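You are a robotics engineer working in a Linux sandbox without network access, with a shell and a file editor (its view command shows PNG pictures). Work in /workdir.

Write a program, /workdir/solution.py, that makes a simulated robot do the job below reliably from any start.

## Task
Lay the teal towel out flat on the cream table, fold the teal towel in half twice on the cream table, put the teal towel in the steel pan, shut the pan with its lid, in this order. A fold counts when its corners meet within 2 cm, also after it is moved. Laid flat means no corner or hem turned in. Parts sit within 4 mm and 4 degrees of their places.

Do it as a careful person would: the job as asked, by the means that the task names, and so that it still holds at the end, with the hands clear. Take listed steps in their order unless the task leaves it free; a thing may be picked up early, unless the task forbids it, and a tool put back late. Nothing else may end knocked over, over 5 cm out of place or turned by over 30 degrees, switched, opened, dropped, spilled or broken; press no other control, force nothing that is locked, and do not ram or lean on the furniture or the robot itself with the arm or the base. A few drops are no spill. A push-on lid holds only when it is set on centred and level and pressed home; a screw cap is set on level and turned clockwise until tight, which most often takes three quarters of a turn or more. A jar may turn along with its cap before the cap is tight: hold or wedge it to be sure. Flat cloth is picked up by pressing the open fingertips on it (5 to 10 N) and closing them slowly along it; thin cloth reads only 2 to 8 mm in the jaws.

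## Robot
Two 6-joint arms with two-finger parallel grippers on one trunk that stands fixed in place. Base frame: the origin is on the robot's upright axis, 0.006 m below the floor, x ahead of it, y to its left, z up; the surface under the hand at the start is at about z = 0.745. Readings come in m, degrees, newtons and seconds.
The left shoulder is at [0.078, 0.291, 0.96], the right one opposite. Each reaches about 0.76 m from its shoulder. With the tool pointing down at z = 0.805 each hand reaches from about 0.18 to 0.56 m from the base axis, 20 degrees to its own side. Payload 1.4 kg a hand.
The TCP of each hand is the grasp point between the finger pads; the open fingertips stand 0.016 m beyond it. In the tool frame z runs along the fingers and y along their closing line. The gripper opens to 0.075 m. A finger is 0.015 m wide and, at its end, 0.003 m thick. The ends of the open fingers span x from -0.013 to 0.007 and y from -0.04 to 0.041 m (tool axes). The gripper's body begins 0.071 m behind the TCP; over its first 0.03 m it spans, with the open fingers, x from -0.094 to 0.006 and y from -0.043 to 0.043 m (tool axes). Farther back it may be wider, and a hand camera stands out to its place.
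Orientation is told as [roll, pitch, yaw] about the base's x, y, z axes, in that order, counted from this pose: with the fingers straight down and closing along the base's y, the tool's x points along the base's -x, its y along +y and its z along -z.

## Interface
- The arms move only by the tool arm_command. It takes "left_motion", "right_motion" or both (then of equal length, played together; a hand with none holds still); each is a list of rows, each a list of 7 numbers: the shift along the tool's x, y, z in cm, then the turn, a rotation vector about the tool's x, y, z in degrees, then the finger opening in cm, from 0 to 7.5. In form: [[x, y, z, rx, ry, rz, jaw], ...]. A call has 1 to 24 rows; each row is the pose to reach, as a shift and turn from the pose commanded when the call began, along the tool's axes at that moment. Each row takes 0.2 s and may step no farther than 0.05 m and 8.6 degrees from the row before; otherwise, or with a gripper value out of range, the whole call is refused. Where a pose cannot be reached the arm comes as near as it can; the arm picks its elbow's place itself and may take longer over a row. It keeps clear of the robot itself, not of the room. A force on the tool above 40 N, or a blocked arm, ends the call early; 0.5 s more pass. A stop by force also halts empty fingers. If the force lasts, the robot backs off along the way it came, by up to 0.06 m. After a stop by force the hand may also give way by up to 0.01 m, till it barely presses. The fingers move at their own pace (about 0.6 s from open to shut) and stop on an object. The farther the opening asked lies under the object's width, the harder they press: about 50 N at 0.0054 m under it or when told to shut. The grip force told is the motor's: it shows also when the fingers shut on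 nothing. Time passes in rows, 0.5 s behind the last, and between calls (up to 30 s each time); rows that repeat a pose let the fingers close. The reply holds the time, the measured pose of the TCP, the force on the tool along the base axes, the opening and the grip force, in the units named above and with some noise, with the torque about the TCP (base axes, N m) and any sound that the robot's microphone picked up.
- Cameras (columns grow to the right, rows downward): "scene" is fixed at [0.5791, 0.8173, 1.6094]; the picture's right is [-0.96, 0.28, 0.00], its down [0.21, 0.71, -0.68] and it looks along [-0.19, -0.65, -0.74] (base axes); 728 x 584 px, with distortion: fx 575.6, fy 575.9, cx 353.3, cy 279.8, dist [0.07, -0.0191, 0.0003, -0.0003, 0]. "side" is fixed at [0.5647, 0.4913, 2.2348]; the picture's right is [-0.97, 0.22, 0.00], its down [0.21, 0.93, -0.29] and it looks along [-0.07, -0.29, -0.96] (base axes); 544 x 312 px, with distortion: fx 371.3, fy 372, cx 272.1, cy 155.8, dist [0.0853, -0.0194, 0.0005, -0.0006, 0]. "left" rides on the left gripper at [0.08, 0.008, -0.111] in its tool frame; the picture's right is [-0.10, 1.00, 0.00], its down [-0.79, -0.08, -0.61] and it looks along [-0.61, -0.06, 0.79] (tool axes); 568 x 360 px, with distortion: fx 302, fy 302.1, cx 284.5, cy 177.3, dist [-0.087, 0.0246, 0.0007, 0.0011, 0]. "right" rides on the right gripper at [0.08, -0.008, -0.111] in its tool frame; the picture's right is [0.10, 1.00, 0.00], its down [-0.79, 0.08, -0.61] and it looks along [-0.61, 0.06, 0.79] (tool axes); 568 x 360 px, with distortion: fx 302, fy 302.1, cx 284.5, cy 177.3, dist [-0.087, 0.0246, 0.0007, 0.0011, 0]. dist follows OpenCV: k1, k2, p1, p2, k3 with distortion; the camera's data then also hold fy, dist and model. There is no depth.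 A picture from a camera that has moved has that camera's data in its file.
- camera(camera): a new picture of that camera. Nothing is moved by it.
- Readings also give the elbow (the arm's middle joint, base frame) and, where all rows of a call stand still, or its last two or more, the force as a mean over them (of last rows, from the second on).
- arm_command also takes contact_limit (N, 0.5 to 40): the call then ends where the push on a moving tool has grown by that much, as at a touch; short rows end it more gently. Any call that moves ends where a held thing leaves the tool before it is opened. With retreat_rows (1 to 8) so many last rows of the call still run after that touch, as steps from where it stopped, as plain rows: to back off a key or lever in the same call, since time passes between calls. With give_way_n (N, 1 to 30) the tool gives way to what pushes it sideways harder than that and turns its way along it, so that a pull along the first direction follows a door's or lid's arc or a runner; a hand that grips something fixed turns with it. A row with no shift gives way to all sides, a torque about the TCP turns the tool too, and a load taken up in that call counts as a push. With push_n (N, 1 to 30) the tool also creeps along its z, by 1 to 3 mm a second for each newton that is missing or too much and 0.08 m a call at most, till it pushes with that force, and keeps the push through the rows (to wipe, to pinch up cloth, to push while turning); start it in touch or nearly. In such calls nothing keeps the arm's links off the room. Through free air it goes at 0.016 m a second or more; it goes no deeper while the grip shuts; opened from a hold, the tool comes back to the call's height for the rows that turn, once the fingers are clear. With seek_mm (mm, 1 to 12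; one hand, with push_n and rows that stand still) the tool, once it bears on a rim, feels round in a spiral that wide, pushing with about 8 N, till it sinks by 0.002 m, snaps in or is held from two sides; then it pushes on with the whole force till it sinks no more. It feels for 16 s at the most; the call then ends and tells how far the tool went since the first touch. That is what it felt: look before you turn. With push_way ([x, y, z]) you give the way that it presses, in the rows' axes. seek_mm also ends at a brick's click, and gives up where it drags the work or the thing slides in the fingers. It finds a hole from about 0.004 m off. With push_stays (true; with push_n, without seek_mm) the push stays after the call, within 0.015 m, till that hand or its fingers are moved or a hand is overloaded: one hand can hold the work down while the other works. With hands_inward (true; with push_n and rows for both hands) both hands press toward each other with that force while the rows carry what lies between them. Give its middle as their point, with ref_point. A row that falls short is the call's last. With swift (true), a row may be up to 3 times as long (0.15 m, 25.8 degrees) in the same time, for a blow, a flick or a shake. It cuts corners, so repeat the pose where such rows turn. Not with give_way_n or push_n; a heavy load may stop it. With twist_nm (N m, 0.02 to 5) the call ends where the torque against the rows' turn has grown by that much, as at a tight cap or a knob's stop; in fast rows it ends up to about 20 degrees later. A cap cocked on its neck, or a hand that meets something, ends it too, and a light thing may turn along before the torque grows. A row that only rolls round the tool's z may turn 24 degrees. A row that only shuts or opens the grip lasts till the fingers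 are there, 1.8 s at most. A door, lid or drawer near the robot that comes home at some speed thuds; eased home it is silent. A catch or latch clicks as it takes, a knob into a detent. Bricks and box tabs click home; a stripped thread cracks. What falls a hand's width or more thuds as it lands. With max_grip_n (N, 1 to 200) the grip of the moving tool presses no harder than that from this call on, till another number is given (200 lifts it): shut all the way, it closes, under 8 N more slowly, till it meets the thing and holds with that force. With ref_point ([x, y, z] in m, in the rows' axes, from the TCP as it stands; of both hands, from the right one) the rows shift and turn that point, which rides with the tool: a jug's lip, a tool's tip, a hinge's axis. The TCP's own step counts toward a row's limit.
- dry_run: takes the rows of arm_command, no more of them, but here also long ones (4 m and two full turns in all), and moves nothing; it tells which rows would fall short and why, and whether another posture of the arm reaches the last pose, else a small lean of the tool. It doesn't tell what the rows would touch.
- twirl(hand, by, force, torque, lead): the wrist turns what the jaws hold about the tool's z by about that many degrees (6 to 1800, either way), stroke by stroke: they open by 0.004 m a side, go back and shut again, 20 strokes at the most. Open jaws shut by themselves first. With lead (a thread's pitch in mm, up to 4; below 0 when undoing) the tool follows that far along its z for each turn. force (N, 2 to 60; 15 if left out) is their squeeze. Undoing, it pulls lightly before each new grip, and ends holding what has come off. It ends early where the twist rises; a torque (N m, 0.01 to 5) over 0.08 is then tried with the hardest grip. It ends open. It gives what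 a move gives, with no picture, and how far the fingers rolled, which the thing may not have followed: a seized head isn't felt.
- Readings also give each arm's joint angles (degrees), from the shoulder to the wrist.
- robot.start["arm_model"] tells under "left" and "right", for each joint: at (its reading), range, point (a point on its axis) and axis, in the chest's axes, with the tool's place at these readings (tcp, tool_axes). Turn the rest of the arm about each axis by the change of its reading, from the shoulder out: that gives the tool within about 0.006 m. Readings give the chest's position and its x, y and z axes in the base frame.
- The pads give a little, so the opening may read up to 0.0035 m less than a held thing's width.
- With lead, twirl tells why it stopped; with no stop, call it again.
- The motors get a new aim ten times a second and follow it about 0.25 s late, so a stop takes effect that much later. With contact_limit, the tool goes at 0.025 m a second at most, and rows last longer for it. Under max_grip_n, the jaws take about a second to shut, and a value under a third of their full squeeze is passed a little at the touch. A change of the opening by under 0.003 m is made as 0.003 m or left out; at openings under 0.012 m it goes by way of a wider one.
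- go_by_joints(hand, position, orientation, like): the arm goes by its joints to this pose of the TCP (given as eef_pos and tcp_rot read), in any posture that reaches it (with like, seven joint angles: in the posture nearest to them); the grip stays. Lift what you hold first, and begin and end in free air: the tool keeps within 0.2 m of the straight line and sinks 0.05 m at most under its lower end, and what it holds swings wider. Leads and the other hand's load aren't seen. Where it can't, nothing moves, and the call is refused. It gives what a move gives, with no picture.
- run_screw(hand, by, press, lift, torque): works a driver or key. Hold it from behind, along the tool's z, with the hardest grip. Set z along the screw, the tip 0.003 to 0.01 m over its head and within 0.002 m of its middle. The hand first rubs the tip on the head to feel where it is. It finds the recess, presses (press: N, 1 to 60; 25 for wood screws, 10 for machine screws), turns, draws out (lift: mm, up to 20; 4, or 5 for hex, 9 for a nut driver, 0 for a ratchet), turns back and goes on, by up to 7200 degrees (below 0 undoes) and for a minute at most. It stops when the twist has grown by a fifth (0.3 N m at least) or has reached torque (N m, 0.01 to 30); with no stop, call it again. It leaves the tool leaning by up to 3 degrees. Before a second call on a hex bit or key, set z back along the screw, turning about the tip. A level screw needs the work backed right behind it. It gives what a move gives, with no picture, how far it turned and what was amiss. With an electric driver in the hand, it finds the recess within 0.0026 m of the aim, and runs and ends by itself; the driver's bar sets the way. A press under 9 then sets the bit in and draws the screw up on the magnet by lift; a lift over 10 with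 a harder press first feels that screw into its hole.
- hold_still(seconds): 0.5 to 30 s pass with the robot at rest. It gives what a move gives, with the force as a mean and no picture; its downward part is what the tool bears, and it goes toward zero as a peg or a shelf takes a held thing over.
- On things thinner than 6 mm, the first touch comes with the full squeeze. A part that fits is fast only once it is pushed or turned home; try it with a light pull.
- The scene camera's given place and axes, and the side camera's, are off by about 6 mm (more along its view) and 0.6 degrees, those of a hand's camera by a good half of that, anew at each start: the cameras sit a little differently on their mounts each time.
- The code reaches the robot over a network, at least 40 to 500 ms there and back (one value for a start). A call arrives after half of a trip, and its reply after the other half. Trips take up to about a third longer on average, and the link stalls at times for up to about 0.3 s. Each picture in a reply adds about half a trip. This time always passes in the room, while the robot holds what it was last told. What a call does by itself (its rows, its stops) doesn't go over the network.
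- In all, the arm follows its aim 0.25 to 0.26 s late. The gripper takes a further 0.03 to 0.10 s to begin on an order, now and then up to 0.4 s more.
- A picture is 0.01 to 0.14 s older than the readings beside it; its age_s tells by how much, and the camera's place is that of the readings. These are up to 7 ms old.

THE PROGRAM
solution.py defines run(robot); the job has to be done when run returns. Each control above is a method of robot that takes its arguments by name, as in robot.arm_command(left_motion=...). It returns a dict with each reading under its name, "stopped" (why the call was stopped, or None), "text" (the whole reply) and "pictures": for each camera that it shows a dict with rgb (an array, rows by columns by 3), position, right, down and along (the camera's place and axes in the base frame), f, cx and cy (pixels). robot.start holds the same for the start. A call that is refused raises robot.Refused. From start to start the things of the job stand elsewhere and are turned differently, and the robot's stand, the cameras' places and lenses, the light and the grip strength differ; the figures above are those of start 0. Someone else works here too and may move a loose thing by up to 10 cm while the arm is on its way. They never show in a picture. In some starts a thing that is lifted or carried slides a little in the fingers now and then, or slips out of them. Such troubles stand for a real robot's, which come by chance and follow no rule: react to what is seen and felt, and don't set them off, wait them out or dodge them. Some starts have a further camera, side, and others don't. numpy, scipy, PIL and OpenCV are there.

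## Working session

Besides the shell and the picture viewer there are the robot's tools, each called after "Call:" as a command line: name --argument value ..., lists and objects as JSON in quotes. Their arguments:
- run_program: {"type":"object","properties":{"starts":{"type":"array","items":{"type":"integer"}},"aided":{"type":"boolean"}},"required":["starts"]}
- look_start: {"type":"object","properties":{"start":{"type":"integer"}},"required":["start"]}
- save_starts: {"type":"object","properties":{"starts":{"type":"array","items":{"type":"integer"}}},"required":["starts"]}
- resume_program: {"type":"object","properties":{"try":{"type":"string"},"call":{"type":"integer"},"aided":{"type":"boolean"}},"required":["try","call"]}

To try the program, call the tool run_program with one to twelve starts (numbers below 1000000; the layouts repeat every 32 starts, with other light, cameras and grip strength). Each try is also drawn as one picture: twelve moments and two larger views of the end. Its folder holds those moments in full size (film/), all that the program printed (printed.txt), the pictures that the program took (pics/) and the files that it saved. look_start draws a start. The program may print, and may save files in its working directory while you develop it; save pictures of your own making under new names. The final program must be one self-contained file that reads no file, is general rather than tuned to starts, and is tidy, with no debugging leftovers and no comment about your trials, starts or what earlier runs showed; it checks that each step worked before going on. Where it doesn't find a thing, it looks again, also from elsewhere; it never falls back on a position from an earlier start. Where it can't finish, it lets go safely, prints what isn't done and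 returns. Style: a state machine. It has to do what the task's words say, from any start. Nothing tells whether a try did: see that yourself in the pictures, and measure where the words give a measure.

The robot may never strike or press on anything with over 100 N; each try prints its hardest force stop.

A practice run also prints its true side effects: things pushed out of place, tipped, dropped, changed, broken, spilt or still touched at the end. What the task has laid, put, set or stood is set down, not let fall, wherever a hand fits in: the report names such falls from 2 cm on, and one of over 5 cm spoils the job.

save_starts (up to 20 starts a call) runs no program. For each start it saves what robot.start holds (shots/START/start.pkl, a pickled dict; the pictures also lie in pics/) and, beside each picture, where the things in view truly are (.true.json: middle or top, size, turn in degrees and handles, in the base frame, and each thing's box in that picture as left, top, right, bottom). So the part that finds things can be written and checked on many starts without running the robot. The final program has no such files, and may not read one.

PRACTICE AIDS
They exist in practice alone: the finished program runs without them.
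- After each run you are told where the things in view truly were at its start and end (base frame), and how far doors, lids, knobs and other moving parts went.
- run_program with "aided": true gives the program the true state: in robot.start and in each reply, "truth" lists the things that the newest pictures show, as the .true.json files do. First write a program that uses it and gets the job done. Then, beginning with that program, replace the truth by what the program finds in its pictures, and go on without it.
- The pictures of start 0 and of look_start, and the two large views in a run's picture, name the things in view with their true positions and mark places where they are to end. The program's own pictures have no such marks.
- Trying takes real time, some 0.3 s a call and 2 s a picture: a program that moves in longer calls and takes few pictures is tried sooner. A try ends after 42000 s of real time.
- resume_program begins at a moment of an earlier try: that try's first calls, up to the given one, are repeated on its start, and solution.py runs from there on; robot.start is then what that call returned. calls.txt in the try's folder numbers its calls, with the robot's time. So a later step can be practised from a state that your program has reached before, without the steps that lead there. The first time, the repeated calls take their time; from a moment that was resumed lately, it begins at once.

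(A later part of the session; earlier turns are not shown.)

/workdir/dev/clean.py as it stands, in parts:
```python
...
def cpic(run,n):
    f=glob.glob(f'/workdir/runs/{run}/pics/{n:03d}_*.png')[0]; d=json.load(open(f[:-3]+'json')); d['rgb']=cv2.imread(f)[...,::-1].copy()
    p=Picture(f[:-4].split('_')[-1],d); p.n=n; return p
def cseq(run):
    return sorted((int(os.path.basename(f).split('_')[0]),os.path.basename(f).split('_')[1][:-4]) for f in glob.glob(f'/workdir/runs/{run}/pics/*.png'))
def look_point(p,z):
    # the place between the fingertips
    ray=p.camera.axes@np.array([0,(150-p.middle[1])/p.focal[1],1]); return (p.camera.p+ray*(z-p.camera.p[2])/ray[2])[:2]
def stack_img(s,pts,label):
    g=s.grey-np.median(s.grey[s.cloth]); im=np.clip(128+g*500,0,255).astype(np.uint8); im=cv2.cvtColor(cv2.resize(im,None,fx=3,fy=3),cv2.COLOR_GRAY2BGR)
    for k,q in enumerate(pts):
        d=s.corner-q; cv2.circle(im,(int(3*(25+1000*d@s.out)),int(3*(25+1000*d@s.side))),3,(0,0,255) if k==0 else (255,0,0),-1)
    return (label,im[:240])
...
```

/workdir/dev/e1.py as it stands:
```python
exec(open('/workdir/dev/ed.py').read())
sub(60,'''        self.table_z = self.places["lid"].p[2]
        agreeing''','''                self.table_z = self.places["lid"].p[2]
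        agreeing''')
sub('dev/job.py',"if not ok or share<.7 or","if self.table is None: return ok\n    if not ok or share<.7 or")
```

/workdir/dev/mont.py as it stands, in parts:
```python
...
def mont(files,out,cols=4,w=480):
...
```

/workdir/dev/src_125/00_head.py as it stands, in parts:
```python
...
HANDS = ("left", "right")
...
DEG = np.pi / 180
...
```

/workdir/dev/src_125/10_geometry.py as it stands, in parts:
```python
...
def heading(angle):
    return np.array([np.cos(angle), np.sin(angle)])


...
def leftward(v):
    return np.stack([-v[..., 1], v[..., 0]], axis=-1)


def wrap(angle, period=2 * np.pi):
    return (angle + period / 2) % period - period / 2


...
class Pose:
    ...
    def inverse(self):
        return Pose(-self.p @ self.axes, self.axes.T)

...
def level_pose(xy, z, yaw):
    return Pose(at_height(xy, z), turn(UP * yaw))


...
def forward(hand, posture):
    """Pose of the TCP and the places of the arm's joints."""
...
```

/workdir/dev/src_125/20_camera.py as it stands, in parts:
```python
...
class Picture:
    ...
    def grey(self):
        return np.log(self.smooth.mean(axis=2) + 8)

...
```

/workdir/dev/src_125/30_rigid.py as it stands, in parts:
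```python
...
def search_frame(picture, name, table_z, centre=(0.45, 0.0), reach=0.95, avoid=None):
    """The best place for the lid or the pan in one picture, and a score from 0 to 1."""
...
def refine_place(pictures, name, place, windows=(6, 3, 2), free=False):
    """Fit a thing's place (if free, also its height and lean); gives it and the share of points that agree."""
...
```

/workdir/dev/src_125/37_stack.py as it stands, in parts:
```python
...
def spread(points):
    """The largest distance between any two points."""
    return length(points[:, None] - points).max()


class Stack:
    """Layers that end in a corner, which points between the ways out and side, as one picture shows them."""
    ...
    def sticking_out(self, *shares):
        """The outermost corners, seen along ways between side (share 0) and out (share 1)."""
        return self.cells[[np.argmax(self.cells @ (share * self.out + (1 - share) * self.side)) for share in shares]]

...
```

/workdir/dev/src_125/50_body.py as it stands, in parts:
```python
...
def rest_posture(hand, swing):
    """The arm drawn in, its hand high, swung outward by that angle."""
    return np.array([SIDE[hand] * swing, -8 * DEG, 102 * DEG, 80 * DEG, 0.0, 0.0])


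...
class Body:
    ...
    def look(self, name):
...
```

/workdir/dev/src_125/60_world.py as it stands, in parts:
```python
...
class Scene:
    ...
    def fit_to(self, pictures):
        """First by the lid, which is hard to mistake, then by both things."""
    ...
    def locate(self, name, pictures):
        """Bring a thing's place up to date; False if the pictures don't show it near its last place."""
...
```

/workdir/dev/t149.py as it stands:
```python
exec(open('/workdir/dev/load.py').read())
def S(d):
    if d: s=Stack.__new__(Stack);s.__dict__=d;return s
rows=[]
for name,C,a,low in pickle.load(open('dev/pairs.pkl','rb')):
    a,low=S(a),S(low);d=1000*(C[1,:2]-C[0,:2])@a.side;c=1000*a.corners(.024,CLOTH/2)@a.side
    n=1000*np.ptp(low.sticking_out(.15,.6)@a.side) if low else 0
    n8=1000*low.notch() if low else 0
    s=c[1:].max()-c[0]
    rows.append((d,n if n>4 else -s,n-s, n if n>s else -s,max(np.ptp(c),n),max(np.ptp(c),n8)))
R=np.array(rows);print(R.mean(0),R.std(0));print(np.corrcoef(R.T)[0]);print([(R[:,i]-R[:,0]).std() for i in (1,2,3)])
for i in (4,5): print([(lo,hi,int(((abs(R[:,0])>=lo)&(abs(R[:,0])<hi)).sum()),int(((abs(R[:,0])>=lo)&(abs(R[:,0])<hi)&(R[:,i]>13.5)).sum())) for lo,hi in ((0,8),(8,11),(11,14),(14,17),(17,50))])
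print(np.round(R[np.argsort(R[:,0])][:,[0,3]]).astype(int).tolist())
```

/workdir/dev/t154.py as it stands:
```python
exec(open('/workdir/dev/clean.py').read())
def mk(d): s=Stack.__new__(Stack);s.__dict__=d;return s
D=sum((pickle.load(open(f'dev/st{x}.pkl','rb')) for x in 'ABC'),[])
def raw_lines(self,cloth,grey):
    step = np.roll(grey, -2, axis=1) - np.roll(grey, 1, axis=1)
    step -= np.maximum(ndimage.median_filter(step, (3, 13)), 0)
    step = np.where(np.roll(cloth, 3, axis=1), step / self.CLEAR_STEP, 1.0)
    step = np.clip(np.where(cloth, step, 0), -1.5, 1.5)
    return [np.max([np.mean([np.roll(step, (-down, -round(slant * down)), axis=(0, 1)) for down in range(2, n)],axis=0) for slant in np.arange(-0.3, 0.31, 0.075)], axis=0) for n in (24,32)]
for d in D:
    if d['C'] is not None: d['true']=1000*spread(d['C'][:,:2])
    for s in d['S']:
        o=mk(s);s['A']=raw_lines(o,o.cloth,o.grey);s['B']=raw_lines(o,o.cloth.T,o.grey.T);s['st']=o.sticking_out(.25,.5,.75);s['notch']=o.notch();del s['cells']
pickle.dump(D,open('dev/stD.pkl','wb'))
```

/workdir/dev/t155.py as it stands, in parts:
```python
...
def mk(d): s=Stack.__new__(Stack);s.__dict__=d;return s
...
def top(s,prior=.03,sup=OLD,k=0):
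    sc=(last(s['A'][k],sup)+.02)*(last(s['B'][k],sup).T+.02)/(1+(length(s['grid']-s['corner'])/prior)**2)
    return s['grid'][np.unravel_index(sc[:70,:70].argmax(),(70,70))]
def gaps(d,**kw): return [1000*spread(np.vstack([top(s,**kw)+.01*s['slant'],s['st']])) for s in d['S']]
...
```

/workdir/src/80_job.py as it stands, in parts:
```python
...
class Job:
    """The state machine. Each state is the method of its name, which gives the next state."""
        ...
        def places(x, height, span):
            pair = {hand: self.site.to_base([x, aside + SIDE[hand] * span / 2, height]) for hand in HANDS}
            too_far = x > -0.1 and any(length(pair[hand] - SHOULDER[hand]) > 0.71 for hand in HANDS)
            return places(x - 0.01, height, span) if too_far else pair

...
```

```bash
cd /workdir && cat > dev/t156.py <<'E'
__name__='x';exec(open('/workdir/dev/t155.py').read())
L=[]
for d in sorted([d for d in D if d['pan']],key=lambda d:d['true'] or 99):
    a,b=gaps(d),gaps(d,prior=.06);s=d['S'][1]
    C='' if d['C'] is None else np.round(1000*(d['C'][:,:2]-d['C'][:,:2].mean(0))@np.c_[s['side'],s['out']]).astype(int).tolist()
    print(d['name'],d['true'] and round(d['true']),'log',d['logged'],np.int_(a),np.int_(b),'w',round(1000*d['wall']) if d['wall']>-1 else '','oh',d['overhang'] and round(1000*d['overhang']),'sl',round(100*spread(np.array([s['slant'] for s in d['S']]))),C)
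    if d['true'] and (d['true']>20.5 and np.median(b)<19 or d['true']<18 and np.median(b)>19) or abs(np.median(a)-np.median(b))>3:
        s=d['S'][np.argsort(b)[1]];lab,im=stack_img(mk(s),[top(s,prior=.06),*s['st']],f"{d['name']} {d['true'] or 0:.0f} {np.median(b):.0f}");L.append((lab,im))
mont(L,'dev/t.png',5,300)
E
python3 dev/t156.py
```

```text
125_2018:336 11 log 14 [12 12 12] [12 12 12] w  oh 0 sl 18 
113_75:676 12 log [30, 18, 27] [30 18 25] [32 18 32] w -32 oh None sl 36 [[-2, 3], [-2, 1], [3, 4], [1, -8]]
115_83:430 12 log [14, 13, 11] [15 11 11] [15 11 11] w -26 oh None sl 0 [[0, -6], [-2, 5], [-2, 6], [4, -5]]
110_64:344 12 log [16, 16, 18] [15 15 17] [16 15 17] w -29 oh None sl 39 [[-1, 4], [6, 1], [0, 2], [-4, -7]]
115_82:682 13 log [18, 14, 12] [17 14 15] [17 18 16] w -30 oh None sl 0 [[0, -1], [-3, 1], [7, 2], [-5, -2]]
118_90:428 13 log [11, 10, 8] [11 10 10] [11 10 10] w -28 oh None sl 1 [[2, -7], [-2, 2], [1, 6], [-1, -1]]
114_34:232 13 log [3, 13, 4] [ 4 13  4] [ 5 13  4] w -29 oh None sl 60 [[-5, 3], [0, -1], [-1, 1], [6, -3]]
118_94:725 13 log [8, 13, 9] [ 8 11 10] [ 8 11 10] w -37 oh None sl 34 [[2, 4], [1, -7], [1, 6], [-3, -2]]
125_2015:2050 13 log 13 [3 7 5] [3 7 5] w  oh 0 sl 31 
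118_88:646 13 log [13, 13, 13] [12 12 13] [12 12 13] w -34 oh None sl 1 [[1, -6], [5, -1], [0, 8], [-5, -1]]
119_99:787 14 log [7, 6, 7] [7 4 8] [7 4 8] w -46 oh None sl 0 [[-2, 1], [-6, 4], [4, 0], [4, -5]]
110_43:386 14 log [20, 18, 17] [15 18 16] [20 18 16] w -27 oh None sl 36 [[6, -4], [-6, 4], [0, 6], [0, -6]]
113_70:410 14 log [22, 13, 22] [24 12 21] [26 21 21] w -35 oh None sl 33 [[1, 4], [5, 1], [0, 0], [-7, -5]]
125_2017:371 14 log 16 [ 9  8 11] [ 9  8 11] w  oh 0 sl 22 
125_2021:562 15 log 19 [ 4 10 10] [ 4 10 10] w  oh 0 sl 27 
115_84:836 15 log [17, 18, 18] [16 17 17] [16 17 17] w -39 oh None sl 0 [[2, 3], [-3, 1], [6, 3], [-6, -7]]
119_98:853 15 log [14, 16, 15] [15 15 15] [15 15 15] w -26 oh None sl 17 [[-1, -5], [-5, 7], [9, 4], [-3, -6]]
110_64:316 16 log [19, 19, 20] [16 19 20] [16 19 20] w -38 oh None sl 39 [[2, 4], [6, -4], [1, 0], [-9, 0]]
120_108:428 16 log [17, 17, 17] [17 16 17] [17 16 17] w -40 oh None sl 18 [[-2, -1], [5, 3], [1, 6], [-4, -8]]
125_2013:1582 16 log 15 [14 15 15] [14 15 17] w  oh 0 sl 18 
120_102:1065 16 log [3, 6, 8] [2 6 8] [2 6 8] w -41 oh None sl 17 [[4, -9], [2, 1], [2, 4], [-7, 3]]
113_75:410 16 log [29, 18, 29] [28 20 28] [28 20 28] w -33 oh None sl 35 [[-8, 7], [5, 1], [3, -1], [0, -7]]
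119_212:398 16 log [15, 15, 14] [15 14 14] [15 14 14] w -37 oh None sl 18 [[-4, 0], [1, 1], [2, 8], [0, -9]]
125_2012:1619 16 log 18 [19 17 19] [19 19 20] w  oh 0 sl 1 
113_65:537 17 log [35, 25, 20] [29 22 19] [34 26 24] w -27 oh None sl 36 [[3, 1], [6, 3], [-5, 6], [-4, -10]]
110_59:357 17 log [6, 18, 14] [ 4 17 13] [ 4 17 14] w -38 oh None sl 51 [[5, -7], [-4, -6], [0, 9], [-1, 4]]
113_66:613 17 log [20, 21, 16] [20 18 16] [20 18 16] w -27 oh None sl 43 [[3, 3], [3, 4], [-4, 5], [-3, -11]]
119_95:310 17 log [13, 14, 13] [12 12 11] [12 12 11] w -26 oh None sl 18 [[-7, -3], [2, -2], [5, 9], [0, -3]]
119_96:648 17 log [19, 18, 18] [19 20 20] [19 20 20] w -35 oh None sl 0 [[6, -6], [1, -1], [-5, 7], [-2, 1]]
110_59:330 17 log [6, 7, 11] [ 6  6 10] [ 6  6 10] w -48 oh None sl 49 [[7, -5], [-2, -8], [-2, 9], [-4, 4]]
099_50:310 17 log [12, 19, 19] [12 17 18] [12 17 18] w -19 oh None sl 34 [[-1, -3], [-1, -4], [2, 12], [0, -5]]
115_87:889 17 log [18, 18, 19] [18 17 18] [18 17 18] w -36 oh None sl 17 [[-5, -2], [6, -3], [0, 11], [-1, -6]]
119_97:374 18 log [15, 20, 18] [16 17 19] [16 20 19] w -43 oh None sl 17 [[4, -3], [2, -3], [5, 1], [-12, 5]]
113_66:311 18 log [34, 12, 26] [34 13 27] [34 13 27] w -31 oh None sl 45 [[3, -1], [-11, 6], [5, 2], [2, -7]]
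115_80:438 18 log [18, 18, 18] [17 18 17] [18 18 18] w -22 oh None sl 18 [[-2, -2], [1, 5], [-3, 6], [5, -10]]
110_56:648 18 log [9, 4, 9] [8 5 9] [8 5 9] w -25 oh None sl 37 [[-2, -8], [0, -7], [4, 9], [-1, 6]]
118_73:334 18 log [18, 17, 20] [17 17 19] [17 17 19] w -15 oh None sl 18 [[4, 5], [-1, 2], [0, 4], [-3, -11]]
125_2016:2658 18 log 18 [17 17 18] [17 17 18] w  oh 0 sl 0 
125_2019:1165 19 log 19 [ 7 41 38] [ 7 41 38] w  oh 0 sl 43 
113_77:336 21 log [19, 20, 20] [17 20 20] [17 20 20] w -34 oh None sl 34 [[6, -3], [0, 7], [7, 2], [-13, -5]]
120_105:894 22 log [19, 19, 20] [18 19 19] [18 19 19] w -18 oh None sl 20 [[-7, 5], [-1, 4], [3, 3], [5, -13]]
120_73:690 22 log [14, 17, 20] [14 17 19] [14 17 19] w -9 oh None sl 4 [[6, 7], [4, 6], [-7, 1], [-4, -13]]
113_76:697 23 log [31, 24, 26] [32 23 25] [32 23 25] w -37 oh None sl 27 [[-10, 9], [1, 1], [9, -4], [0, -5]]
118_91:326 23 log [25, 22, 22] [26 23 23] [26 23 23] w -35 oh None sl 17 [[-8, 15], [-2, -7], [5, -3], [5, -5]]
120_205:334 25 log [12, 12, 12] [12 12 12] [12 12 12] w -31 oh None sl 1 [[3, -2], [-17, 0], [8, 6], [6, -4]]
115_86:916 26 log [8, 8, 8] [8 8 9] [8 8 9] w -18 oh None sl 0 [[-12, -6], [-2, 2], [11, 5], [3, 0]]
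110_56:321 26 log [16, 27, 21] [16 28 20] [16 28 20] w -41 oh None sl 42 [[10, -10], [-3, 0], [-3, -1], [-4, 12]]
125_2014:808 27 log 14 [28 28  8] [29 28 27] w  oh 0 sl 1 
119_98:422 28 log [26, 26, 25] [25 25 25] [25 25 27] w -32 oh None sl 18 [[5, 0], [7, 3], [0, 11], [-12, -14]]
115_82:325 29 log [34, 33, 35] [35 30 33] [35 30 33] w -29 oh None sl 2 [[15, -10], [-2, 3], [0, 7], [-12, 1]]
115_81:443 32 log [31, 33, 32] [30 31 30] [30 31 31] w -37 oh None sl 18 [[10, 5], [8, 8], [-11, 6], [-7, -20]]
110_56:350 33 log [31, 26, 19] [31 27 18] [32 27 18] w -28 oh None sl 46 [[14, -11], [-14, 6], [1, -3], [0, 9]]
110_43:698 34 log [16, 31, 18] [16 34 17] [16 34 17] w -29 oh None sl 35 [[17, -9], [-7, -1], [-10, 11], [0, -1]]
110_43:726 34 log [24, 33, 29] [25 33 30] [25 33 30] w -38 oh None sl 37 [[13, -11], [1, -3], [-12, 12], [-3, 2]]
110_56:677 40 log [5, 4, 32] [ 6  4 33] [ 6  4 33] w -27 oh None sl 40 [[8, -23], [-2, -4], [1, 14], [-7, 13]]
110_56:378 42 log [34, 30, 22] [25 29 23] [33 29 23] w -37 oh None sl 45 [[17, -13], [0, -3], [-19, 7], [1, 9]]
124_2000:638 None log 19 [17 17 17] [17 17 17] w  oh 0 sl 12 
124_2001:707 None log 13 [13 12 12] [13 14 12] w  oh 0 sl 17 
124_2002:373 None log 19 [17 19 18] [17 19 18] w  oh 0 sl 22 
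124_2003:339 None log 14 [13 13 13] [13 13 13] w  oh 0 sl 0 
124_2004:312 None log 19 [18 19 18] [18 19 18] w  oh 0 sl 17 
124_2005:776 None log 20 [20 18 20] [21 20 20] w  oh 0 sl 1 
124_2005:1217 None log 19 [19 18 19] [19 19 19] w  oh 0 sl 0 
124_2006:444 None log 21 [44 43 43] [44 43 43] w  oh 0 sl 0 
124_2006:921 None log 36 [31 34 37] [31 34 38] w  oh 0 sl 23 
124_2006:1337 None log 19 [40 41 40] [39 41 40] w  oh 0 sl 1 
124_2007:4620 None log 18 [16 17 17] [16 17 17] w  oh 0 sl 19 
124_2008:338 None log 20 [16 20 19] [16 20 19] w  oh 0 sl 4 
124_2009:531 None log 24 [22 21 23] [22 21 23] w  oh 0 sl 18 
124_2010:483 None log 16 [15 15 17] [15 16 17] w  oh 0 sl 2 
124_2011:353 None log 14 [12 12 12] [12 12 12] w  oh 0 sl 17 
125_2013:375 None log 24 [ 3 22 22] [ 3 22 22] w  oh 0 sl 19 
125_2014:346 None log 22 [23 21 17] [23 21 17] w  oh 0 sl 37 
125_2015:1732 None log 22 [21 21 21] [23 22 24] w  oh 0 sl 18 
125_2016:765 None log 29 [47 46 46] [47 47 46] w  oh 0 sl 11 
125_2016:1324 None log 24 [39 37 24] [39 37 24] w  oh 0 sl 1 
125_2016:2054 None log 23 [24 22 23] [24 22 23] w  oh 0 sl 1 
```

View /workdir/dev/t.png

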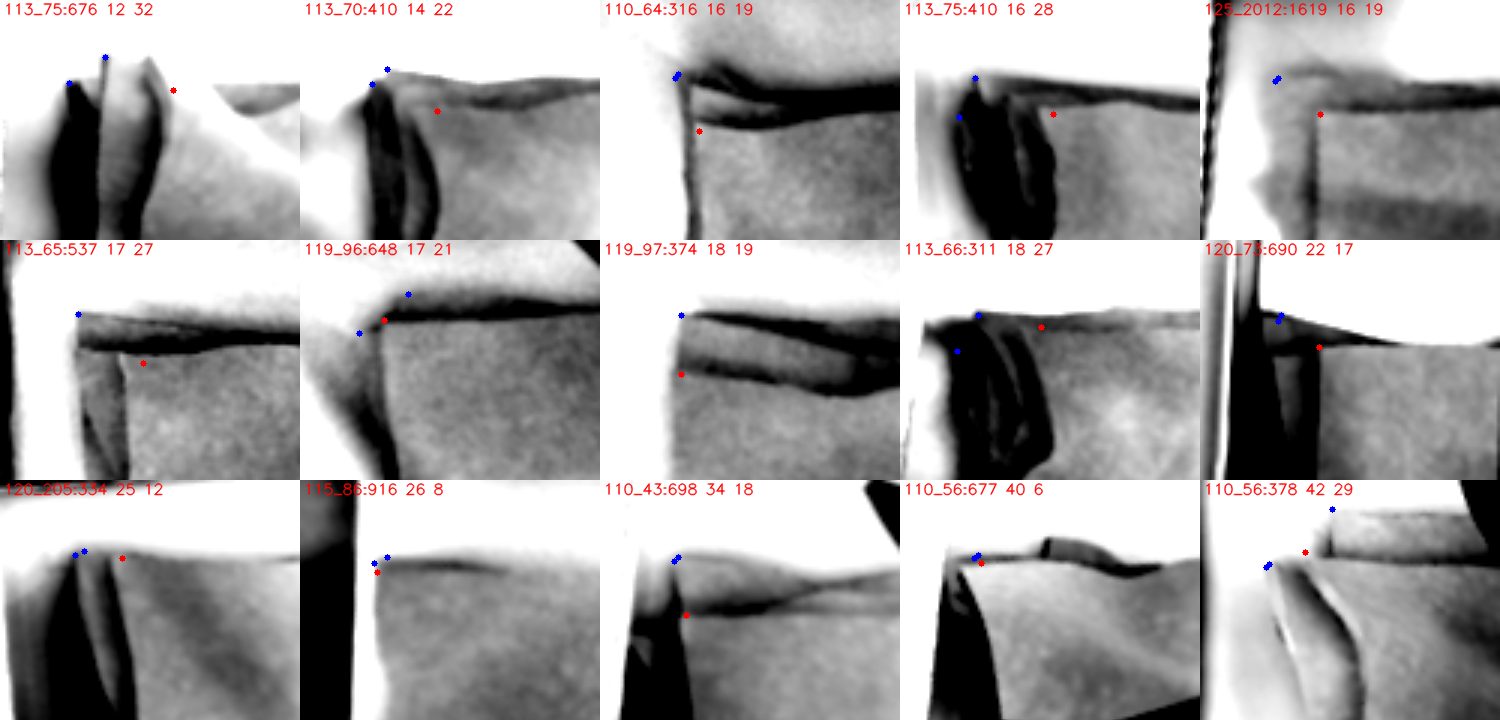

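```bash
cd /workdir && cat > dev/t157.py <<'E'
__name__='x';exec(open('/workdir/dev/t155.py').read())
exec(open('dev/t154.py').read().split("for d in D:")[0].split("'ABC'),[])")[1])
P=[cpic('125_start2014',n) for n in (808,810,812)]
for a in (-9,-6,-3,0,3,6,9):
  for z in (.74,.752):
    side=heading(a*DEG);out=-leftward(side);S=[]
    for p in P:
        o=Stack(p,z,look_point(p,z),out,side,.08);s=o.__dict__;s['A']=raw_lines(o,o.cloth,o.grey);s['B']=raw_lines(o,o.cloth.T,o.grey.T);s['st']=o.sticking_out(.25,.5,.75);S.append(s)
    print(a,z,*[np.int_(gaps({'S':S},prior=pr,k=k)) for k in (0,1) for pr in (.03,.05,.07,.1)])
E
python3 dev/t157.py; for p in 0.03 0.06; do sed "s|^def S(d):|import inspect,textwrap;exec(textwrap.dedent(inspect.getsource(Stack.top_corner)).replace('0.03)','$p)'));Stack.top_corner=top_corner\ndef S(d):|" dev/t149.py > dev/e1.py; python3 dev/e1.py | head -4; done
```

```text
-9 0.74 [12 27 10] [30 27 29] [30 27 29] [30 27 29] [30 28 27] [31 28 28] [31 28 28] [31 28 28]
-9 0.752 [27 26  9] [27 26 27] [27 26 27] [27 26 27] [28 26 26] [28 26 27] [28 26 28] [28 26 28]
-6 0.74 [12 27 10] [29 27 28] [29 27 28] [29 27 28] [29 27 28] [29 27 28] [31 27 28] [31 27 28]
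-6 0.752 [28 25  9] [28 28 27] [28 28 27] [28 28 27] [28 27 27] [28 27 27] [28 27 27] [28 27 27]
-3 0.74 [11 26  8] [29 27  8] [29 27 29] [29 28 29] [29 28 29] [29 28 29] [29 28 29] [29 28 29]
-3 0.752 [28 26  7] [30 28 28] [30 28 28] [30 28 28] [28 27 27] [28 28 27] [28 28 27] [28 28 27]
0 0.74 [29 27  8] [32 29 28] [32 29 28] [32 29 31] [31 27 29] [31 28 29] [31 28 29] [31 28 29]
0 0.752 [29 28  9] [29 28 28] [29 28 28] [29 28 28] [29 26 28] [29 26 28] [29 27 28] [29 27 28]
3 0.74 [30 27  9] [31 29 30] [31 29 30] [31 30 30] [29 28 30] [29 30 30] [29 30 30] [29 30 30]
3 0.752 [30 27 28] [30 28 28] [30 28 28] [30 28 28] [27 27 28] [27 28 28] [27 28 29] [27 28 29]
6 0.74 [31 28 29] [31 28 29] [31 28 29] [31 28 29] [31 28 30] [31 31 30] [31 31 30] [31 31 30]
6 0.752 [29 28 28] [29 28 28] [29 28 28] [29 28 28] [28 29 28] [29 29 28] [29 29 28] [29 29 28]
9 0.74 [31 29  9] [31 29 29] [31 29 29] [31 29 29] [28 28 29] [28 28 30] [28 28 30] [28 28 30]
9 0.752 [28 28 28] [28 28 28] [28 28 28] [28 28 28] [27 29 27] [27 29 27] [27 29 27] [27 29 27]
[-0.264 -0.914 -0.904 -1.106  6.751  7.822] [8.429 7.264 6.745 7.399 4.807 5.822]
[ 1.     0.895  0.866  0.828 -0.399 -0.172]
[np.float64(3.7664765583650497), np.float64(4.256466378520989), np.float64(4.746224234746074)]
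[(0, 8, 85, 0), (8, 11, 17, 0), (11, 14, 12, 4), (14, 17, 6, 4), (17, 50, 5, 5)]
[-0.264 -1.282 -1.304 -1.481  7.021  8.069] [8.429 7.701 7.124 7.816 4.985 5.939]
[ 1.     0.877  0.85   0.815 -0.411 -0.192]
[np.float64(4.067353368905503), np.float64(4.438349459482803), np.float64(4.976435811886888)]
[(0, 8, 85, 1), (8, 11, 17, 1), (11, 14, 12, 4), (14, 17, 6, 4), (17, 50, 5, 5)]
```

```bash
cd /workdir && python3 - <<'E'
exec(open('dev/clean.py').read())
r='125_start2012'
for n in (1641,1648,1656,1658,1668,1679,1686):
    p=cpic(r,n);sc,rough=search_frame(p,'lid',.75,np.array([.363,.103,.75]),.2)
    pl,sh=refine_place([p],'lid',rough,(9,5,3));print(n,p.name,round(sc,2),round(sh,2),np.round(1000*(pl.p[:2]-[.363,.103])),round(wrap(pl.yaw/DEG+168,180),1))
E
sed -n 1,92p src/40_calibration.py; sed -n '1641,1690p' runs/125_start2012/calls.txt | cut -c1-60 | paste - - - | column -t -s$'\t'
```

```text
1641 left 0.7 0.55 [  7. -20.] 0.6
1648 right 0.47 0.52 [-4.  2.] 83.5
1656 left 0.61 0.56 [ -2. -33.] 0.6
1658 left 0.75 0.81 [ -5. -32.] 0.5
1668 right 0.46 0.49 [-6.  3.] 83.7
1679 left 0.73 0.79 [ -5. -32.] 0.6
1686 right 0.46 0.51 [-7.  3.] 84.3


# ---------------------------------------------------------------- self-calibration

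TIP_CORNERS = np.array([[0.006, 0.039, FINGERTIP], [0.006, -0.039, FINGERTIP]])


class Calibration:
    """How far the joints and the cameras truly lie from what is told of them."""

    ARM_SPREAD = np.r_[np.array([0.6, 0.4, 0.4, 2, 2, 2]) * DEG, 0.002, 0.002, 0.002]
    MOUNT_SPREAD = np.array([0.003, 0.003, 0.006, 0.4 * DEG, 0.4 * DEG, 0.4 * DEG])
    PLAY = np.repeat([0.0015, 0.2 * DEG], 3)

    def __init__(self, mounts):
        self.mounts = mounts
        self.joint_errors = {hand: np.zeros(6) for hand in HANDS}
        self.arm_shifts = {hand: np.zeros(3) for hand in HANDS}
        self.mount_errors = {name: np.zeros(6) for name in HANDS + ("scene",)}

    def true_pose(self, hand, read_posture):
        return forward(hand, read_posture + self.joint_errors[hand])[0].shifted(self.arm_shifts[hand])

    def read_posture(self, hand, true_pose):
        return posture_for(hand, true_pose.shifted(-self.arm_shifts[hand])) - self.joint_errors[hand]

    def mount(self, hand):
        return self.mounts[hand].nudged(self.mount_errors[hand])

    def camera(self, picture):
        if picture.name in HANDS:
            return self.true_pose(picture.name, picture.posture) @ self.mount(picture.name)
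        return picture.told.nudged(self.mount_errors[picture.name])

    def find_fingertips(self, pictures):
        """Pairs of an open fingertip and its pixel; only the fingers are dark in all of a hand's pictures."""
        brightest = np.max([picture.smooth.mean(axis=2) for picture in pictures], axis=0)
        found = []
        for tip in TIP_CORNERS:
            left, top = pictures[0].project(tip, self.mounts[pictures[0].name]).astype(int) - 35
            patch = brightest[top:top + 85, left:left + 70]
            labels, _ = ndimage.label(patch < (np.percentile(patch, 80) + np.percentile(patch[-15:], 10)) / 2)
            finger = labels[-1][labels[-1] > 0]
            if finger.size:
                rows, columns = np.nonzero(labels == np.bincount(finger).argmax())
                end = rows <= rows.min() + 1
                if rows.min() > 3 and end.sum() < 20:
                    found.append((tip, np.array([left + columns[end].mean(), top + rows.min() - 0.5])))
        return found

    def adopt(self, x):
        """Take on errors given in units of their spread. In mid reach the TCP is read nearly true."""
        for hand, errors in zip(HANDS, x[:30].reshape(2, 15)):
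            arm = errors[:9] * self.ARM_SPREAD
            middle = Pose(np.array([0.4, 0.2 * SIDE[hand], 0.85]), TOOL_DOWN)
            self.joint_errors[hand] = arm[:6]
            self.arm_shifts[hand] = arm[6:] + middle.p - forward(hand, posture_for(hand, middle) + arm[:6])[0].p
            self.mount_errors[hand] = errors[9:] * self.MOUNT_SPREAD
        self.mount_errors["scene"] = x[30:36] * self.MOUNT_SPREAD * 1.7

    def fit(self, fixes, places, pictures):
        """Fit all errors, the things' places and the table's height; gives the places and each fix's misfit."""
        tips = [(own[0], *found) for own in ([p for p in pictures if p.name == hand] for hand in HANDS) if own
                for found in self.find_fingertips(own)]
        weights = [np.linalg.inv(np.linalg.cholesky(fix.covariance
                                                    + np.diag(self.PLAY ** 2) * (fix.picture.name in HANDS)))
                   for fix in fixes]

        def placed(x):
            return {name: places[name].nudged(np.r_[0.05 * shift[:2], 0.02 * x[36], 0, 0, 0.1 * shift[2]])
                    for name, shift in zip(places, x[37:].reshape(-1, 3))}

        def misfits(x):
            self.adopt(x)
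            moved = placed(x)
            errors = [(moved[fix.name] @ fix.camera).inverse() @ self.camera(fix.picture) for fix in fixes]
            return np.array([weight @ np.r_[e.p, turn_vector(e.axes)] for weight, e in zip(weights, errors)])

        def residuals(x, scale):
            misfit = misfits(x)
            sizes = length(misfit)[:, None] + 1e-9
            return np.concatenate([(misfit * robust(sizes, scale) / sizes).ravel(), x]
                                  + [robust((p.project(tip, self.mount(p.name)) - pixel) / 1.5, scale)
                                     for p, tip, pixel in tips])

        best = np.zeros(37 + 3 * len(places))
        for scale in (12, 3):
            best = least_squares(residuals, best, args=(scale,), max_nfev=25, ftol=1e-4).x
        remaining = length(misfits(best))
        for picture in pictures:
            picture.camera = self.camera(picture)
        return placed(best), remainingbash: column: command not found
```

```bash
cd /workdir && sed -n 1,125p src/50_body.py; sed -n 1,207p src/30_rigid.py | sed -n 30,150p
```

```text
# ---------------------------------------------------------------- moving the arms

class StepFailed(Exception):
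    """A step didn't work; the state machine looks again and retries."""


# The joints after the swing, for an arm that is drawn in and looks ahead.
WATCHING = np.array([-35, 115, 62, 0, 0]) * DEG


def tool_axes(yaw, lean=0.0, tilt=0.0):
    """Fingers down and closing across the heading yaw; lean points them ahead, tilt to the left."""
    return turn(UP * yaw) @ turn([tilt, 0.0, 0.0]) @ turn([0.0, -lean, 0.0]) @ TOOL_DOWN


def rest_posture(hand, swing):
    """The arm drawn in, its hand high, swung outward by that angle."""
    return np.array([SIDE[hand] * swing, -8 * DEG, 102 * DEG, 80 * DEG, 0.0, 0.0])


def tip_pose(point, axes):
    """The pose that has the middle of the fingertips at the point."""
    return Pose(np.asarray(point, float) - axes @ TIP, axes)


def deck_gap(pose):
    """How far an open hand is from the deck that carries the arms."""
    balls = np.vstack([HAND_BALLS, OPEN_FINGER_BALLS])
    return box_gap(pose.to_base(balls[:, :3]), balls[:, 3], DECK)


def arms_gap(postures):
    return ball_gap(*(arm_balls(hand, postures[hand]) for hand in HANDS))


class Body:
    """The robot's controls, in true poses: the calibration is applied both ways."""

    ROW_SHIFT, ROW_TURN, ROWS_A_CALL = 0.047, 8.2 * DEG, 24
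    LAG_SHIFT, LAG_TURN = 0.004, 0.6 * DEG
    EMPTY = 0.0012

    def __init__(self, robot):
        self.robot = robot
        self.readings = robot.start
        self.aim = {hand: self.read_pose(hand) for hand in HANDS}
        self.jaw = {hand: min(self.opening(hand), JAW_OPEN) for hand in HANDS}
        self.rest_joints = {hand: list(robot.start[hand + "_joint angles"]) for hand in HANDS}
        self.lenses = {name: Picture(name, robot.start["pictures"][name]) for name in HANDS + ("scene",)}
        self.calibration = Calibration({hand: self.aim[hand].inverse() @ self.lenses[hand].told for hand in HANDS})

    def read_pose(self, hand):
        spin = Rotation.from_euler("xyz", self.readings[hand + "_tcp_rot"], degrees=True).as_matrix()
        return Pose(np.array(self.readings[hand + "_eef_pos"], float), spin @ TOOL_DOWN)

    def opening(self, hand):
        return float(self.readings[hand + "_opening"])

    def holds(self, hand):
        return self.jaw[hand] < self.EMPTY < self.opening(hand)

    def pose(self, hand):
        return self.calibration.true_pose(hand, posture_for(hand, self.read_pose(hand)))

    def tip(self, hand):
        return self.pose(hand).to_base(TIP)

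    def yaw(self, hand):
        """The yaw that the hand would have if it were stood upright."""
        axes = self.aimed_pose(hand).axes
        lean = np.cross(axes[:, 2], -UP)
        return bearing(-turn(unit(lean) * np.arccos(np.clip(-axes[2, 2], -1, 1))) @ axes[:, 0])

    def posture(self, hand):
        return posture_for(hand, self.pose(hand))

    def aimed_pose(self, hand):
        return self.calibration.true_pose(hand, posture_for(hand, self.aim[hand]))

    def aimed_posture(self, hand):
        return posture_for(hand, self.aimed_pose(hand))

    def reaches(self, hand, pose, margin=3 * DEG):
        """Within the joints' ranges and clear of the robot's trunk and of the arm's own links."""
        posture = self.calibration.read_posture(hand, pose)
        if slack(posture) < margin:
            return False
        balls = arm_balls(hand, posture + self.calibration.joint_errors[hand])
        own, upper = balls[:len(HAND_BALLS)], balls[len(HAND_BALLS):len(HAND_BALLS) + 6]
        return min(deck_gap(pose), box_gap(balls[:, :3], balls[:, 3], MAST), ball_gap(own, upper)) > 0.012

    def has_room(self, hand, pose):
        """Clear of the other arm, unless that one is free to make way."""
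        other = OTHER[hand]
        return (not self.holds(other)
                or arms_gap({hand: posture_for(hand, pose), other: self.aimed_posture(other)}) > 0.02)

    def reaching_pose(self, hand, point, axes):
        """The fingertips at the point, the hand tipped away from its shoulder no more than it needs to get there."""
        hinge = unit(np.cross(point - SHOULDER[hand], UP))
        for angle in sorted(np.arange(-39, 106, 3) * DEG, key=abs):
            pose = tip_pose(point, turn(angle * hinge) @ axes)
            if self.reaches(hand, pose):
                return pose
        raise StepFailed("a place is out of reach")

    def as_read(self, hand, pose):
        """What to ask of the robot for a true pose."""
        posture = self.calibration.read_posture(hand, pose)
        if slack(np.r_[posture[:5], 0.0]) < 0:
            with suppress(StepFailed):
                posture = self.calibration.read_posture(hand, self.reaching_pose(hand, pose.to_base(TIP), pose.axes))
        return forward(hand, np.clip(posture, POSTURE_LOW, POSTURE_HIGH))[0]

    def look(self, name):
        picture = Picture(name, self.robot.camera(camera=name)["pictures"][name])
        if name in HANDS:
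            picture.posture = posture_for(name, picture.told @ self.calibration.mounts[name].inverse())
        picture.camera = self.calibration.camera(picture)
        for hand in HANDS:
            if hand != name:
                picture.hide_balls(arm_balls(hand, self.posture(hand)))
            picture.hide_fingers(self.pose(hand), self.opening(hand))
def plan_grid(centre, angle, reach, cell):
    """A turned square of places on the table."""
    steps = np.arange(-reach, reach, cell)
    u = heading(angle)
    return np.asarray(centre)[:2] + steps[None, :, None] * u + steps[:, None, None] * leftward(u)


def side_scores(plan, half, dark_line):
    """For each cell as the middle: how well two sides along the rows show (half: in cells)."""
    before, after = np.roll(plan, 3 if dark_line else 1, axis=0), np.roll(plan, -3 if dark_line else -1, axis=0)
    if dark_line:
        line = (np.minimum(before, after) - plan) / 0.3
    else:
        along = np.abs(np.roll(plan, 1, axis=1) - np.roll(plan, -1, axis=1))
        line = (np.abs(before - after) - 1.5 * along - 0.02) / 0.15
    line = cv2.dilate(np.nan_to_num(np.clip(line, 0, 1), nan=0.25), np.ones((2, 1), np.uint8))
    side = cv2.blur(line, (2 * half[0] - 3, 2), anchor=(-1, 0))
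    return (np.roll(side, half[1], axis=0) + np.roll(side, -half[1], axis=0)) / 2


def search_frame(picture, name, table_z, centre=(0.45, 0.0), reach=0.95, avoid=None):
    """The best place for the lid or the pan in one picture, and a score from 0 to 1."""
    frame, cell = FRAMES[name], 0.003
    grey = picture.clear_grey.copy()
    if avoid is not None:
        outline = at_height(rectangle(avoid.p, avoid.yaw, OUTER_HALF + 0.01), avoid.p[2])
        cv2.fillConvexPoly(grey, picture.project(outline).astype(np.int32), np.nan)
    grid = plan_grid(centre, 0, reach, cell)
    levels = [(frame.height, 1.0)] if frame.dark_line else [(frame.height, 0.7), (0.002, 0.3)]
    plans = [sample(grey, picture.project(at_height(grid, table_z + z)), np.nan) for z, _ in levels]
    middle, best = reach / cell, (0.0, None)
    cells = np.round(np.array(frame.half) / cell).astype(int).tolist()
    for angle in np.arange(0, 180, 3) * DEG:
        spin = cv2.getRotationMatrix2D((middle, middle), angle / DEG, 1.0)
        score = 0
        for plan, (_, weight) in zip(plans, levels):
            spun = cv2.warpAffine(plan, spin, plan.shape, borderValue=np.nan)
            score = score + weight * np.sqrt(np.abs(side_scores(spun, cells, frame.dark_line)
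                                                    * side_scores(cv2.transpose(spun), cells[::-1], frame.dark_line).T))
        _, top, _, (column, row) = cv2.minMaxLoc(score)
        if top > best[0]:
            place = level_pose(centre, table_z, angle).to_base([column * cell - reach, row * cell - reach, 0])
            best = (top, level_pose(place, table_z, angle))
    return best


@dataclass
class Sighting:
    """Where the points of a thing's frame were seen, each across its side only."""
    picture: Picture
    name: str
    points: np.ndarray
    pixels: np.ndarray
    normals: np.ndarray

    def misses(self, place, camera=None):
        return np.sum((self.picture.project(place.to_base(self.points), camera) - self.pixels) * self.normals, -1)


def sight_frame(picture, name, place, window, camera=None):
    """Look for the frame's sides within so many pixels of where they are expected."""
    frame = FRAMES[name]
    points, sides = frame.points()
    pixels = picture.project(place.to_base(points), camera)
    normals = leftward(unit(picture.project(place.to_base(points + 0.002 * sides), camera) - pixels))
    distance = length(place.to_base(points) - picture.camera.p)
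    width = np.clip(picture.focal[0] * (0.005 if frame.dark_line else 0.002) / distance, 2.5, 10)[:, None]
    steps = np.arange(-window - 10, window + 10.1, 0.5)
    across = pixels[:, None] + steps[None, :, None] * normals[:, None]
    image = picture.dark_lines if frame.dark_line else picture.clear_grey
    profile = np.mean([sample(image, across + k * leftward(normals)[:, None], np.nan) for k in (-2, 0, 2)], axis=0)
    response = profile if frame.dark_line else 8 * np.abs(np.gradient(profile, axis=1))
    ranked = np.nan_to_num(response) * (np.abs(steps) <= window) * (1 - 0.5 * np.abs(steps) / window)
    peak = np.argmax(ranked, axis=1)
    top = response[np.arange(len(peak)), peak][:, None]
    weights = np.where(np.abs(steps - steps[peak][:, None]) <= width, np.maximum(response - 0.4 * top, 0), 0)
    offset = np.sum(weights * steps, axis=1) / (np.sum(weights, axis=1) + 1e-9)
    seen = np.isfinite(offset) & (top[:, 0] > 0.15) & (ranked.max(axis=1) > 0)
    return Sighting(picture, name, points[seen], (pixels + offset[:, None] * normals)[seen], normals[seen])


def robust(misses, scale=1.0):
    """Residuals whose squares add up to a Cauchy loss."""
    return np.sign(misses) * scale * np.sqrt(np.log1p((misses / scale) ** 2))


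def frame_response(picture, name, pixels, along):
    """How well a frame shows at these pixels (..., points, 2), with its sides running along."""
    if FRAMES[name].dark_line:
        lines = cv2.GaussianBlur(np.nan_to_num(np.minimum(picture.dark_lines, 0.6), nan=0.04), (0, 0), 2.5)
        return sample(lines, pixels, 0.04).mean(axis=-1)
    down, right = np.nan_to_num(np.gradient(picture.clear_grey))
    size = np.hypot(right, down) + 1e-6
    gain = np.clip(size - 0.012, 0, 0.05) / size ** 2
    field = cv2.GaussianBlur(np.dstack([gain * (right ** 2 - down ** 2), gain * 2 * right * down]), (0, 0), 2.5)
    wanted = -np.stack([along[:, 0] ** 2 - along[:, 1] ** 2, 2 * along[:, 0] * along[:, 1]], axis=-1)
    return np.sqrt(np.maximum(np.sum(sample(field, pixels) * wanted, axis=-1), 0)).mean(axis=-1)


def visible_edges(picture, name, place):
    """Points on a thing's frame, for the pan also on its floor's border, and their sides' way in the picture."""
    points, sides = FRAMES[name].points(12)
    if name == "pan":
        floor, floor_sides = PAN_FLOOR.points(6)
        eye = place.from_base(picture.camera.p)
        at_rim = floor + (eye - floor) * (FRAMES[name].height - PAN_FLOOR.height) / (eye[2] - PAN_FLOOR.height)
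        open_to_view = np.all(np.abs(at_rim[:, :2]) < FRAMES[name].half, axis=1)
        points, sides = np.vstack([points, floor[open_to_view]]), np.vstack([sides, floor_sides[open_to_view]])
    points, further = place.to_base(points), place.to_base(points + 0.002 * sides)
    return points, unit(picture.project(further) - picture.project(points))


@dataclass
class Fix:
    """A camera's pose in a thing's axes as one picture shows it, and the covariance of its error."""
    picture: Picture
    name: str
    camera: Pose
    covariance: np.ndarray
```

Call:
save_starts --starts '[2012]'

```text
shots/2012: start.pkl, pics/000_scene.true.json, pics/000_right.true.json, pics/000_left.true.json, pics/000_side.true.json
```

```bash
cd /workdir && cat > dev/t158.py <<'E'
exec(open('dev/clean.py').read())
r='125_start2012';seq=dict(cseq(r))
class R:
    class Refused(Exception):pass
    start=pickle.load(open('shots/2012/start.pkl','rb'))
    def camera(s,camera):
        f=f'runs/{r}/pics/{s.n:03d}_{camera}.png';d=json.load(open(f[:-3]+'json'));d['rgb']=cv2.imread(f)[...,::-1].copy();return {'pictures':{camera:d}}
rob=R();job=Job(rob);b,sc=job.body,job.scene
poses={}
b.read_pose=lambda h:poses[h]
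def pic(n):
    rob.n=n;name=seq[n]
    for h in HANDS: poses[h]=forward(h,rest_posture(h,70*DEG))[0]
    if name in HANDS: poses[name]=cpic(r,n).told@b.calibration.mounts[name].inverse()
    return b.look(name)
S=[(n,c) for n,c in cseq(r) if n>0][:20];print(S)
k=max(i for i,(n,c) in enumerate(S[:5]) if c=='scene');P=[pic(n) for n,c in S[k:k+15]]
sc.places={'lid':search_frame(P[0],'lid',.74)[1]};sc.places['pan']=search_frame(P[0],'pan',.74,avoid=sc.places['lid'])[1]
sc.fit_to(P);print({k:(v.p,v.yaw/DEG) for k,v in sc.places.items()},{h:(b.calibration.joint_errors[h]/DEG,b.calibration.arm_shifts[h]) for h in HANDS})
sc.places['lid']=level_pose((.363,.103),sc.table_z,12*DEG)
for n,name in ((1641,'lid'),(1644,'pan'),(1646,'pan'),(1648,'lid'),(1656,'lid'),(1658,'lid'),(1661,'pan'),(1663,'pan'),(1665,'pan'),(1668,'lid'),(1677,'lid'),(1679,'lid'),(1686,'lid')):
    p=pic(n);first=refine_place([p],name,sc.places[name]);ok=sc.locate(name,[p]);pl=sc.places[name];t=[.363,.103] if name=='lid' else [.52,-.248]
    print(n,p.name,name,ok,'first',np.round(1000*(first[0].p[:2]-t)),round(first[1],2),'final',np.round(1000*(pl.p[:2]-t)),round(wrap(pl.yaw/DEG+168,180),1))
E
python3 dev/t158.py; sed -n 180,207p src/30_rigid.py; sed -n 150,180p src/30_rigid.py
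```

```text
[(5, 'scene'), (6, 'scene'), (8, 'left'), (11, 'left'), (13, 'left'), (16, 'left'), (18, 'left'), (21, 'left'), (23, 'left'), (26, 'right'), (28, 'right'), (31, 'right'), (33, 'right'), (35, 'right'), (38, 'right'), (42, 'right'), (45, 'scene'), (47, 'left'), (65, 'scene'), (67, 'scene')]
{'lid': (array([0.449, 0.451, 0.75 ]), np.float64(148.26717294838716)), 'pan': (array([ 0.518, -0.242,  0.75 ]), np.float64(11.822794107836232))} {'left': (array([-0.261,  0.501, -0.052,  2.656,  1.999,  0.365]), array([ 0.01 , -0.003,  0.   ])), 'right': (array([-0.175,  0.313,  0.198,  5.477, -0.853, -2.17 ]), array([ 0.023,  0.006, -0.002]))}
1641 left lid True first [-2. -1.] 0.96 final [-2. -1.] 0.4
1644 right pan True first [5. 6.] 0.95 final [5. 6.] -0.0
1646 right pan True first [-1.  4.] 0.56 final [-1.  4.] 1.5
1648 right lid True first [-3.  4.] 0.33 final [17. 20.] 0.3
1656 left lid True first [18. 17.] 0.03 final [-1. -3.] -0.1
1658 left lid True first [-2. -3.] 0.95 final [-2. -3.] 0.1
1661 right pan True first [3. 4.] 0.92 final [3. 4.] -0.1
1663 right pan True first [-0.  3.] 0.53 final [-0.  3.] 1.3
1665 right pan True first [5. 6.] 0.93 final [5. 6.] -0.1
1668 right lid True first [-4.  5.] 0.32 final [15. 20.] 0.0
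1677 left lid True first [15. 17.] 0.01 final [-1. -2.] 0.1
1679 left lid True first [-2. -4.] 0.97 final [-2. -4.] 0.1
1686 right lid True first [-4.  6.] 0.32 final [13. 20.] 0.3
            return np.concatenate([robust(s.misses(moved), window / 3) for s in sightings] + [x])

        place = place.nudged(least_squares(residuals, np.zeros(6)).x * spread)
    agreeing = sum(np.sum(np.abs(s.misses(place)) < 1.5) for s in sightings)
    points = place.to_base(FRAMES[name].points()[0])
    in_view = sum(np.isfinite(sample(p.clear_grey, p.project(points), np.nan)).sum() for p in pictures)
    return place, agreeing / max(in_view, 70 if pictures[0].name == "scene" else 30)


def knob_scores(picture, points):
    """For a level grid of 2 mm cells: how much darker and greyer a disc of the knob's size is than all round it."""
    vividness = np.log(picture.smooth.max(axis=2) + 8) + np.clip(picture.tealness, 0, 1)
    plan = sample(np.where(picture.hidden, np.nan, vividness), picture.project(points), np.nan)
    patches = ndimage.uniform_filter(np.nan_to_num(plan, nan=5.5), 5)
    around = np.min([np.roll(patches, np.round(14 * heading(angle)).astype(int), (0, 1))
                     for angle in np.arange(0, 360, 20) * DEG], axis=0)
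    inside = cv2.filter2D(np.nan_to_num(plan, nan=5.5), -1, disc(7) / disc(7).sum())
    return np.where(np.isnan(plan), 0.1, np.tanh(np.maximum(around - inside, 0)))


def find_knob(pictures, centre, heights):
    """The top of the lid's knob, best near the centre, at one of these heights; None if the pictures agree on none."""
    grid = plan_grid(centre, 0, 0.24, 0.002)
    scores = np.array([np.mean([knob_scores(p, at_height(grid, z)) for p in pictures], axis=0) for z in heights])
    ranks = np.where(scores > 0.28, scores - length(grid - centre[:2]), -np.inf)
    level, row, column = np.unravel_index(ranks.argmax(), ranks.shape)
    dbg("knob", scores[level, row, column], at_height(grid[row, column], heights[level]))
    return at_height(grid[row, column], heights[level]) if np.isfinite(ranks.max()) else None

def fix_camera(picture, name, place, doubt):
    """Find the camera's pose by a frame, if it is turned by no more than doubt (degrees) from the expected."""
    points, along = visible_edges(picture, name, place)
    steps = np.linspace(-doubt, doubt, 17) * DEG
    turns = np.array(list(itertools.product(steps, steps, steps[2:-2:2])))
    local = picture.camera.from_base(points) @ Rotation.from_rotvec(turns).as_matrix()
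    scores = frame_response(picture, name, picture.project(picture.camera.to_base(local)), along)
    camera = picture.camera.nudged(np.r_[np.zeros(3), turns[np.argmax(scores)]])
    spread = np.repeat([0.005, 0.03], 3)
    for window in (9, 5, 3):
        sighting = sight_frame(picture, name, place, window, camera)
        fit = least_squares(lambda x: np.r_[robust(sighting.misses(place, camera.nudged(x * spread)), window / 4), x],
                            np.zeros(6))
        camera = camera.nudged(fit.x * spread)
    if np.sum(np.abs(sighting.misses(place, camera)) < 1) < 30:
        return None
    slopes = fit.jac[:-6] / spread * (1.0 if FRAMES[name].dark_line else 0.5)
    return Fix(picture, name, place.inverse() @ camera, np.linalg.inv(slopes.T @ slopes + np.eye(6)))


def refine_place(pictures, name, place, windows=(6, 3, 2), free=False):
    """Fit a thing's place (if free, also its height and lean); gives it and the share of points that agree."""
    spread = np.array([0.02, 0.02, 0.01, 0.05, 0.05, 0.1] if free else [0.02, 0.02, 0, 0, 0, 0.1])
    sightings = []
    for window in windows:
        sightings = [sight_frame(picture, name, place, window) for picture in pictures]

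        def residuals(x):
            moved = place.nudged(x * spread)
            return np.concatenate([robust(s.misses(moved), window / 3) for s in sightings] + [x])
```

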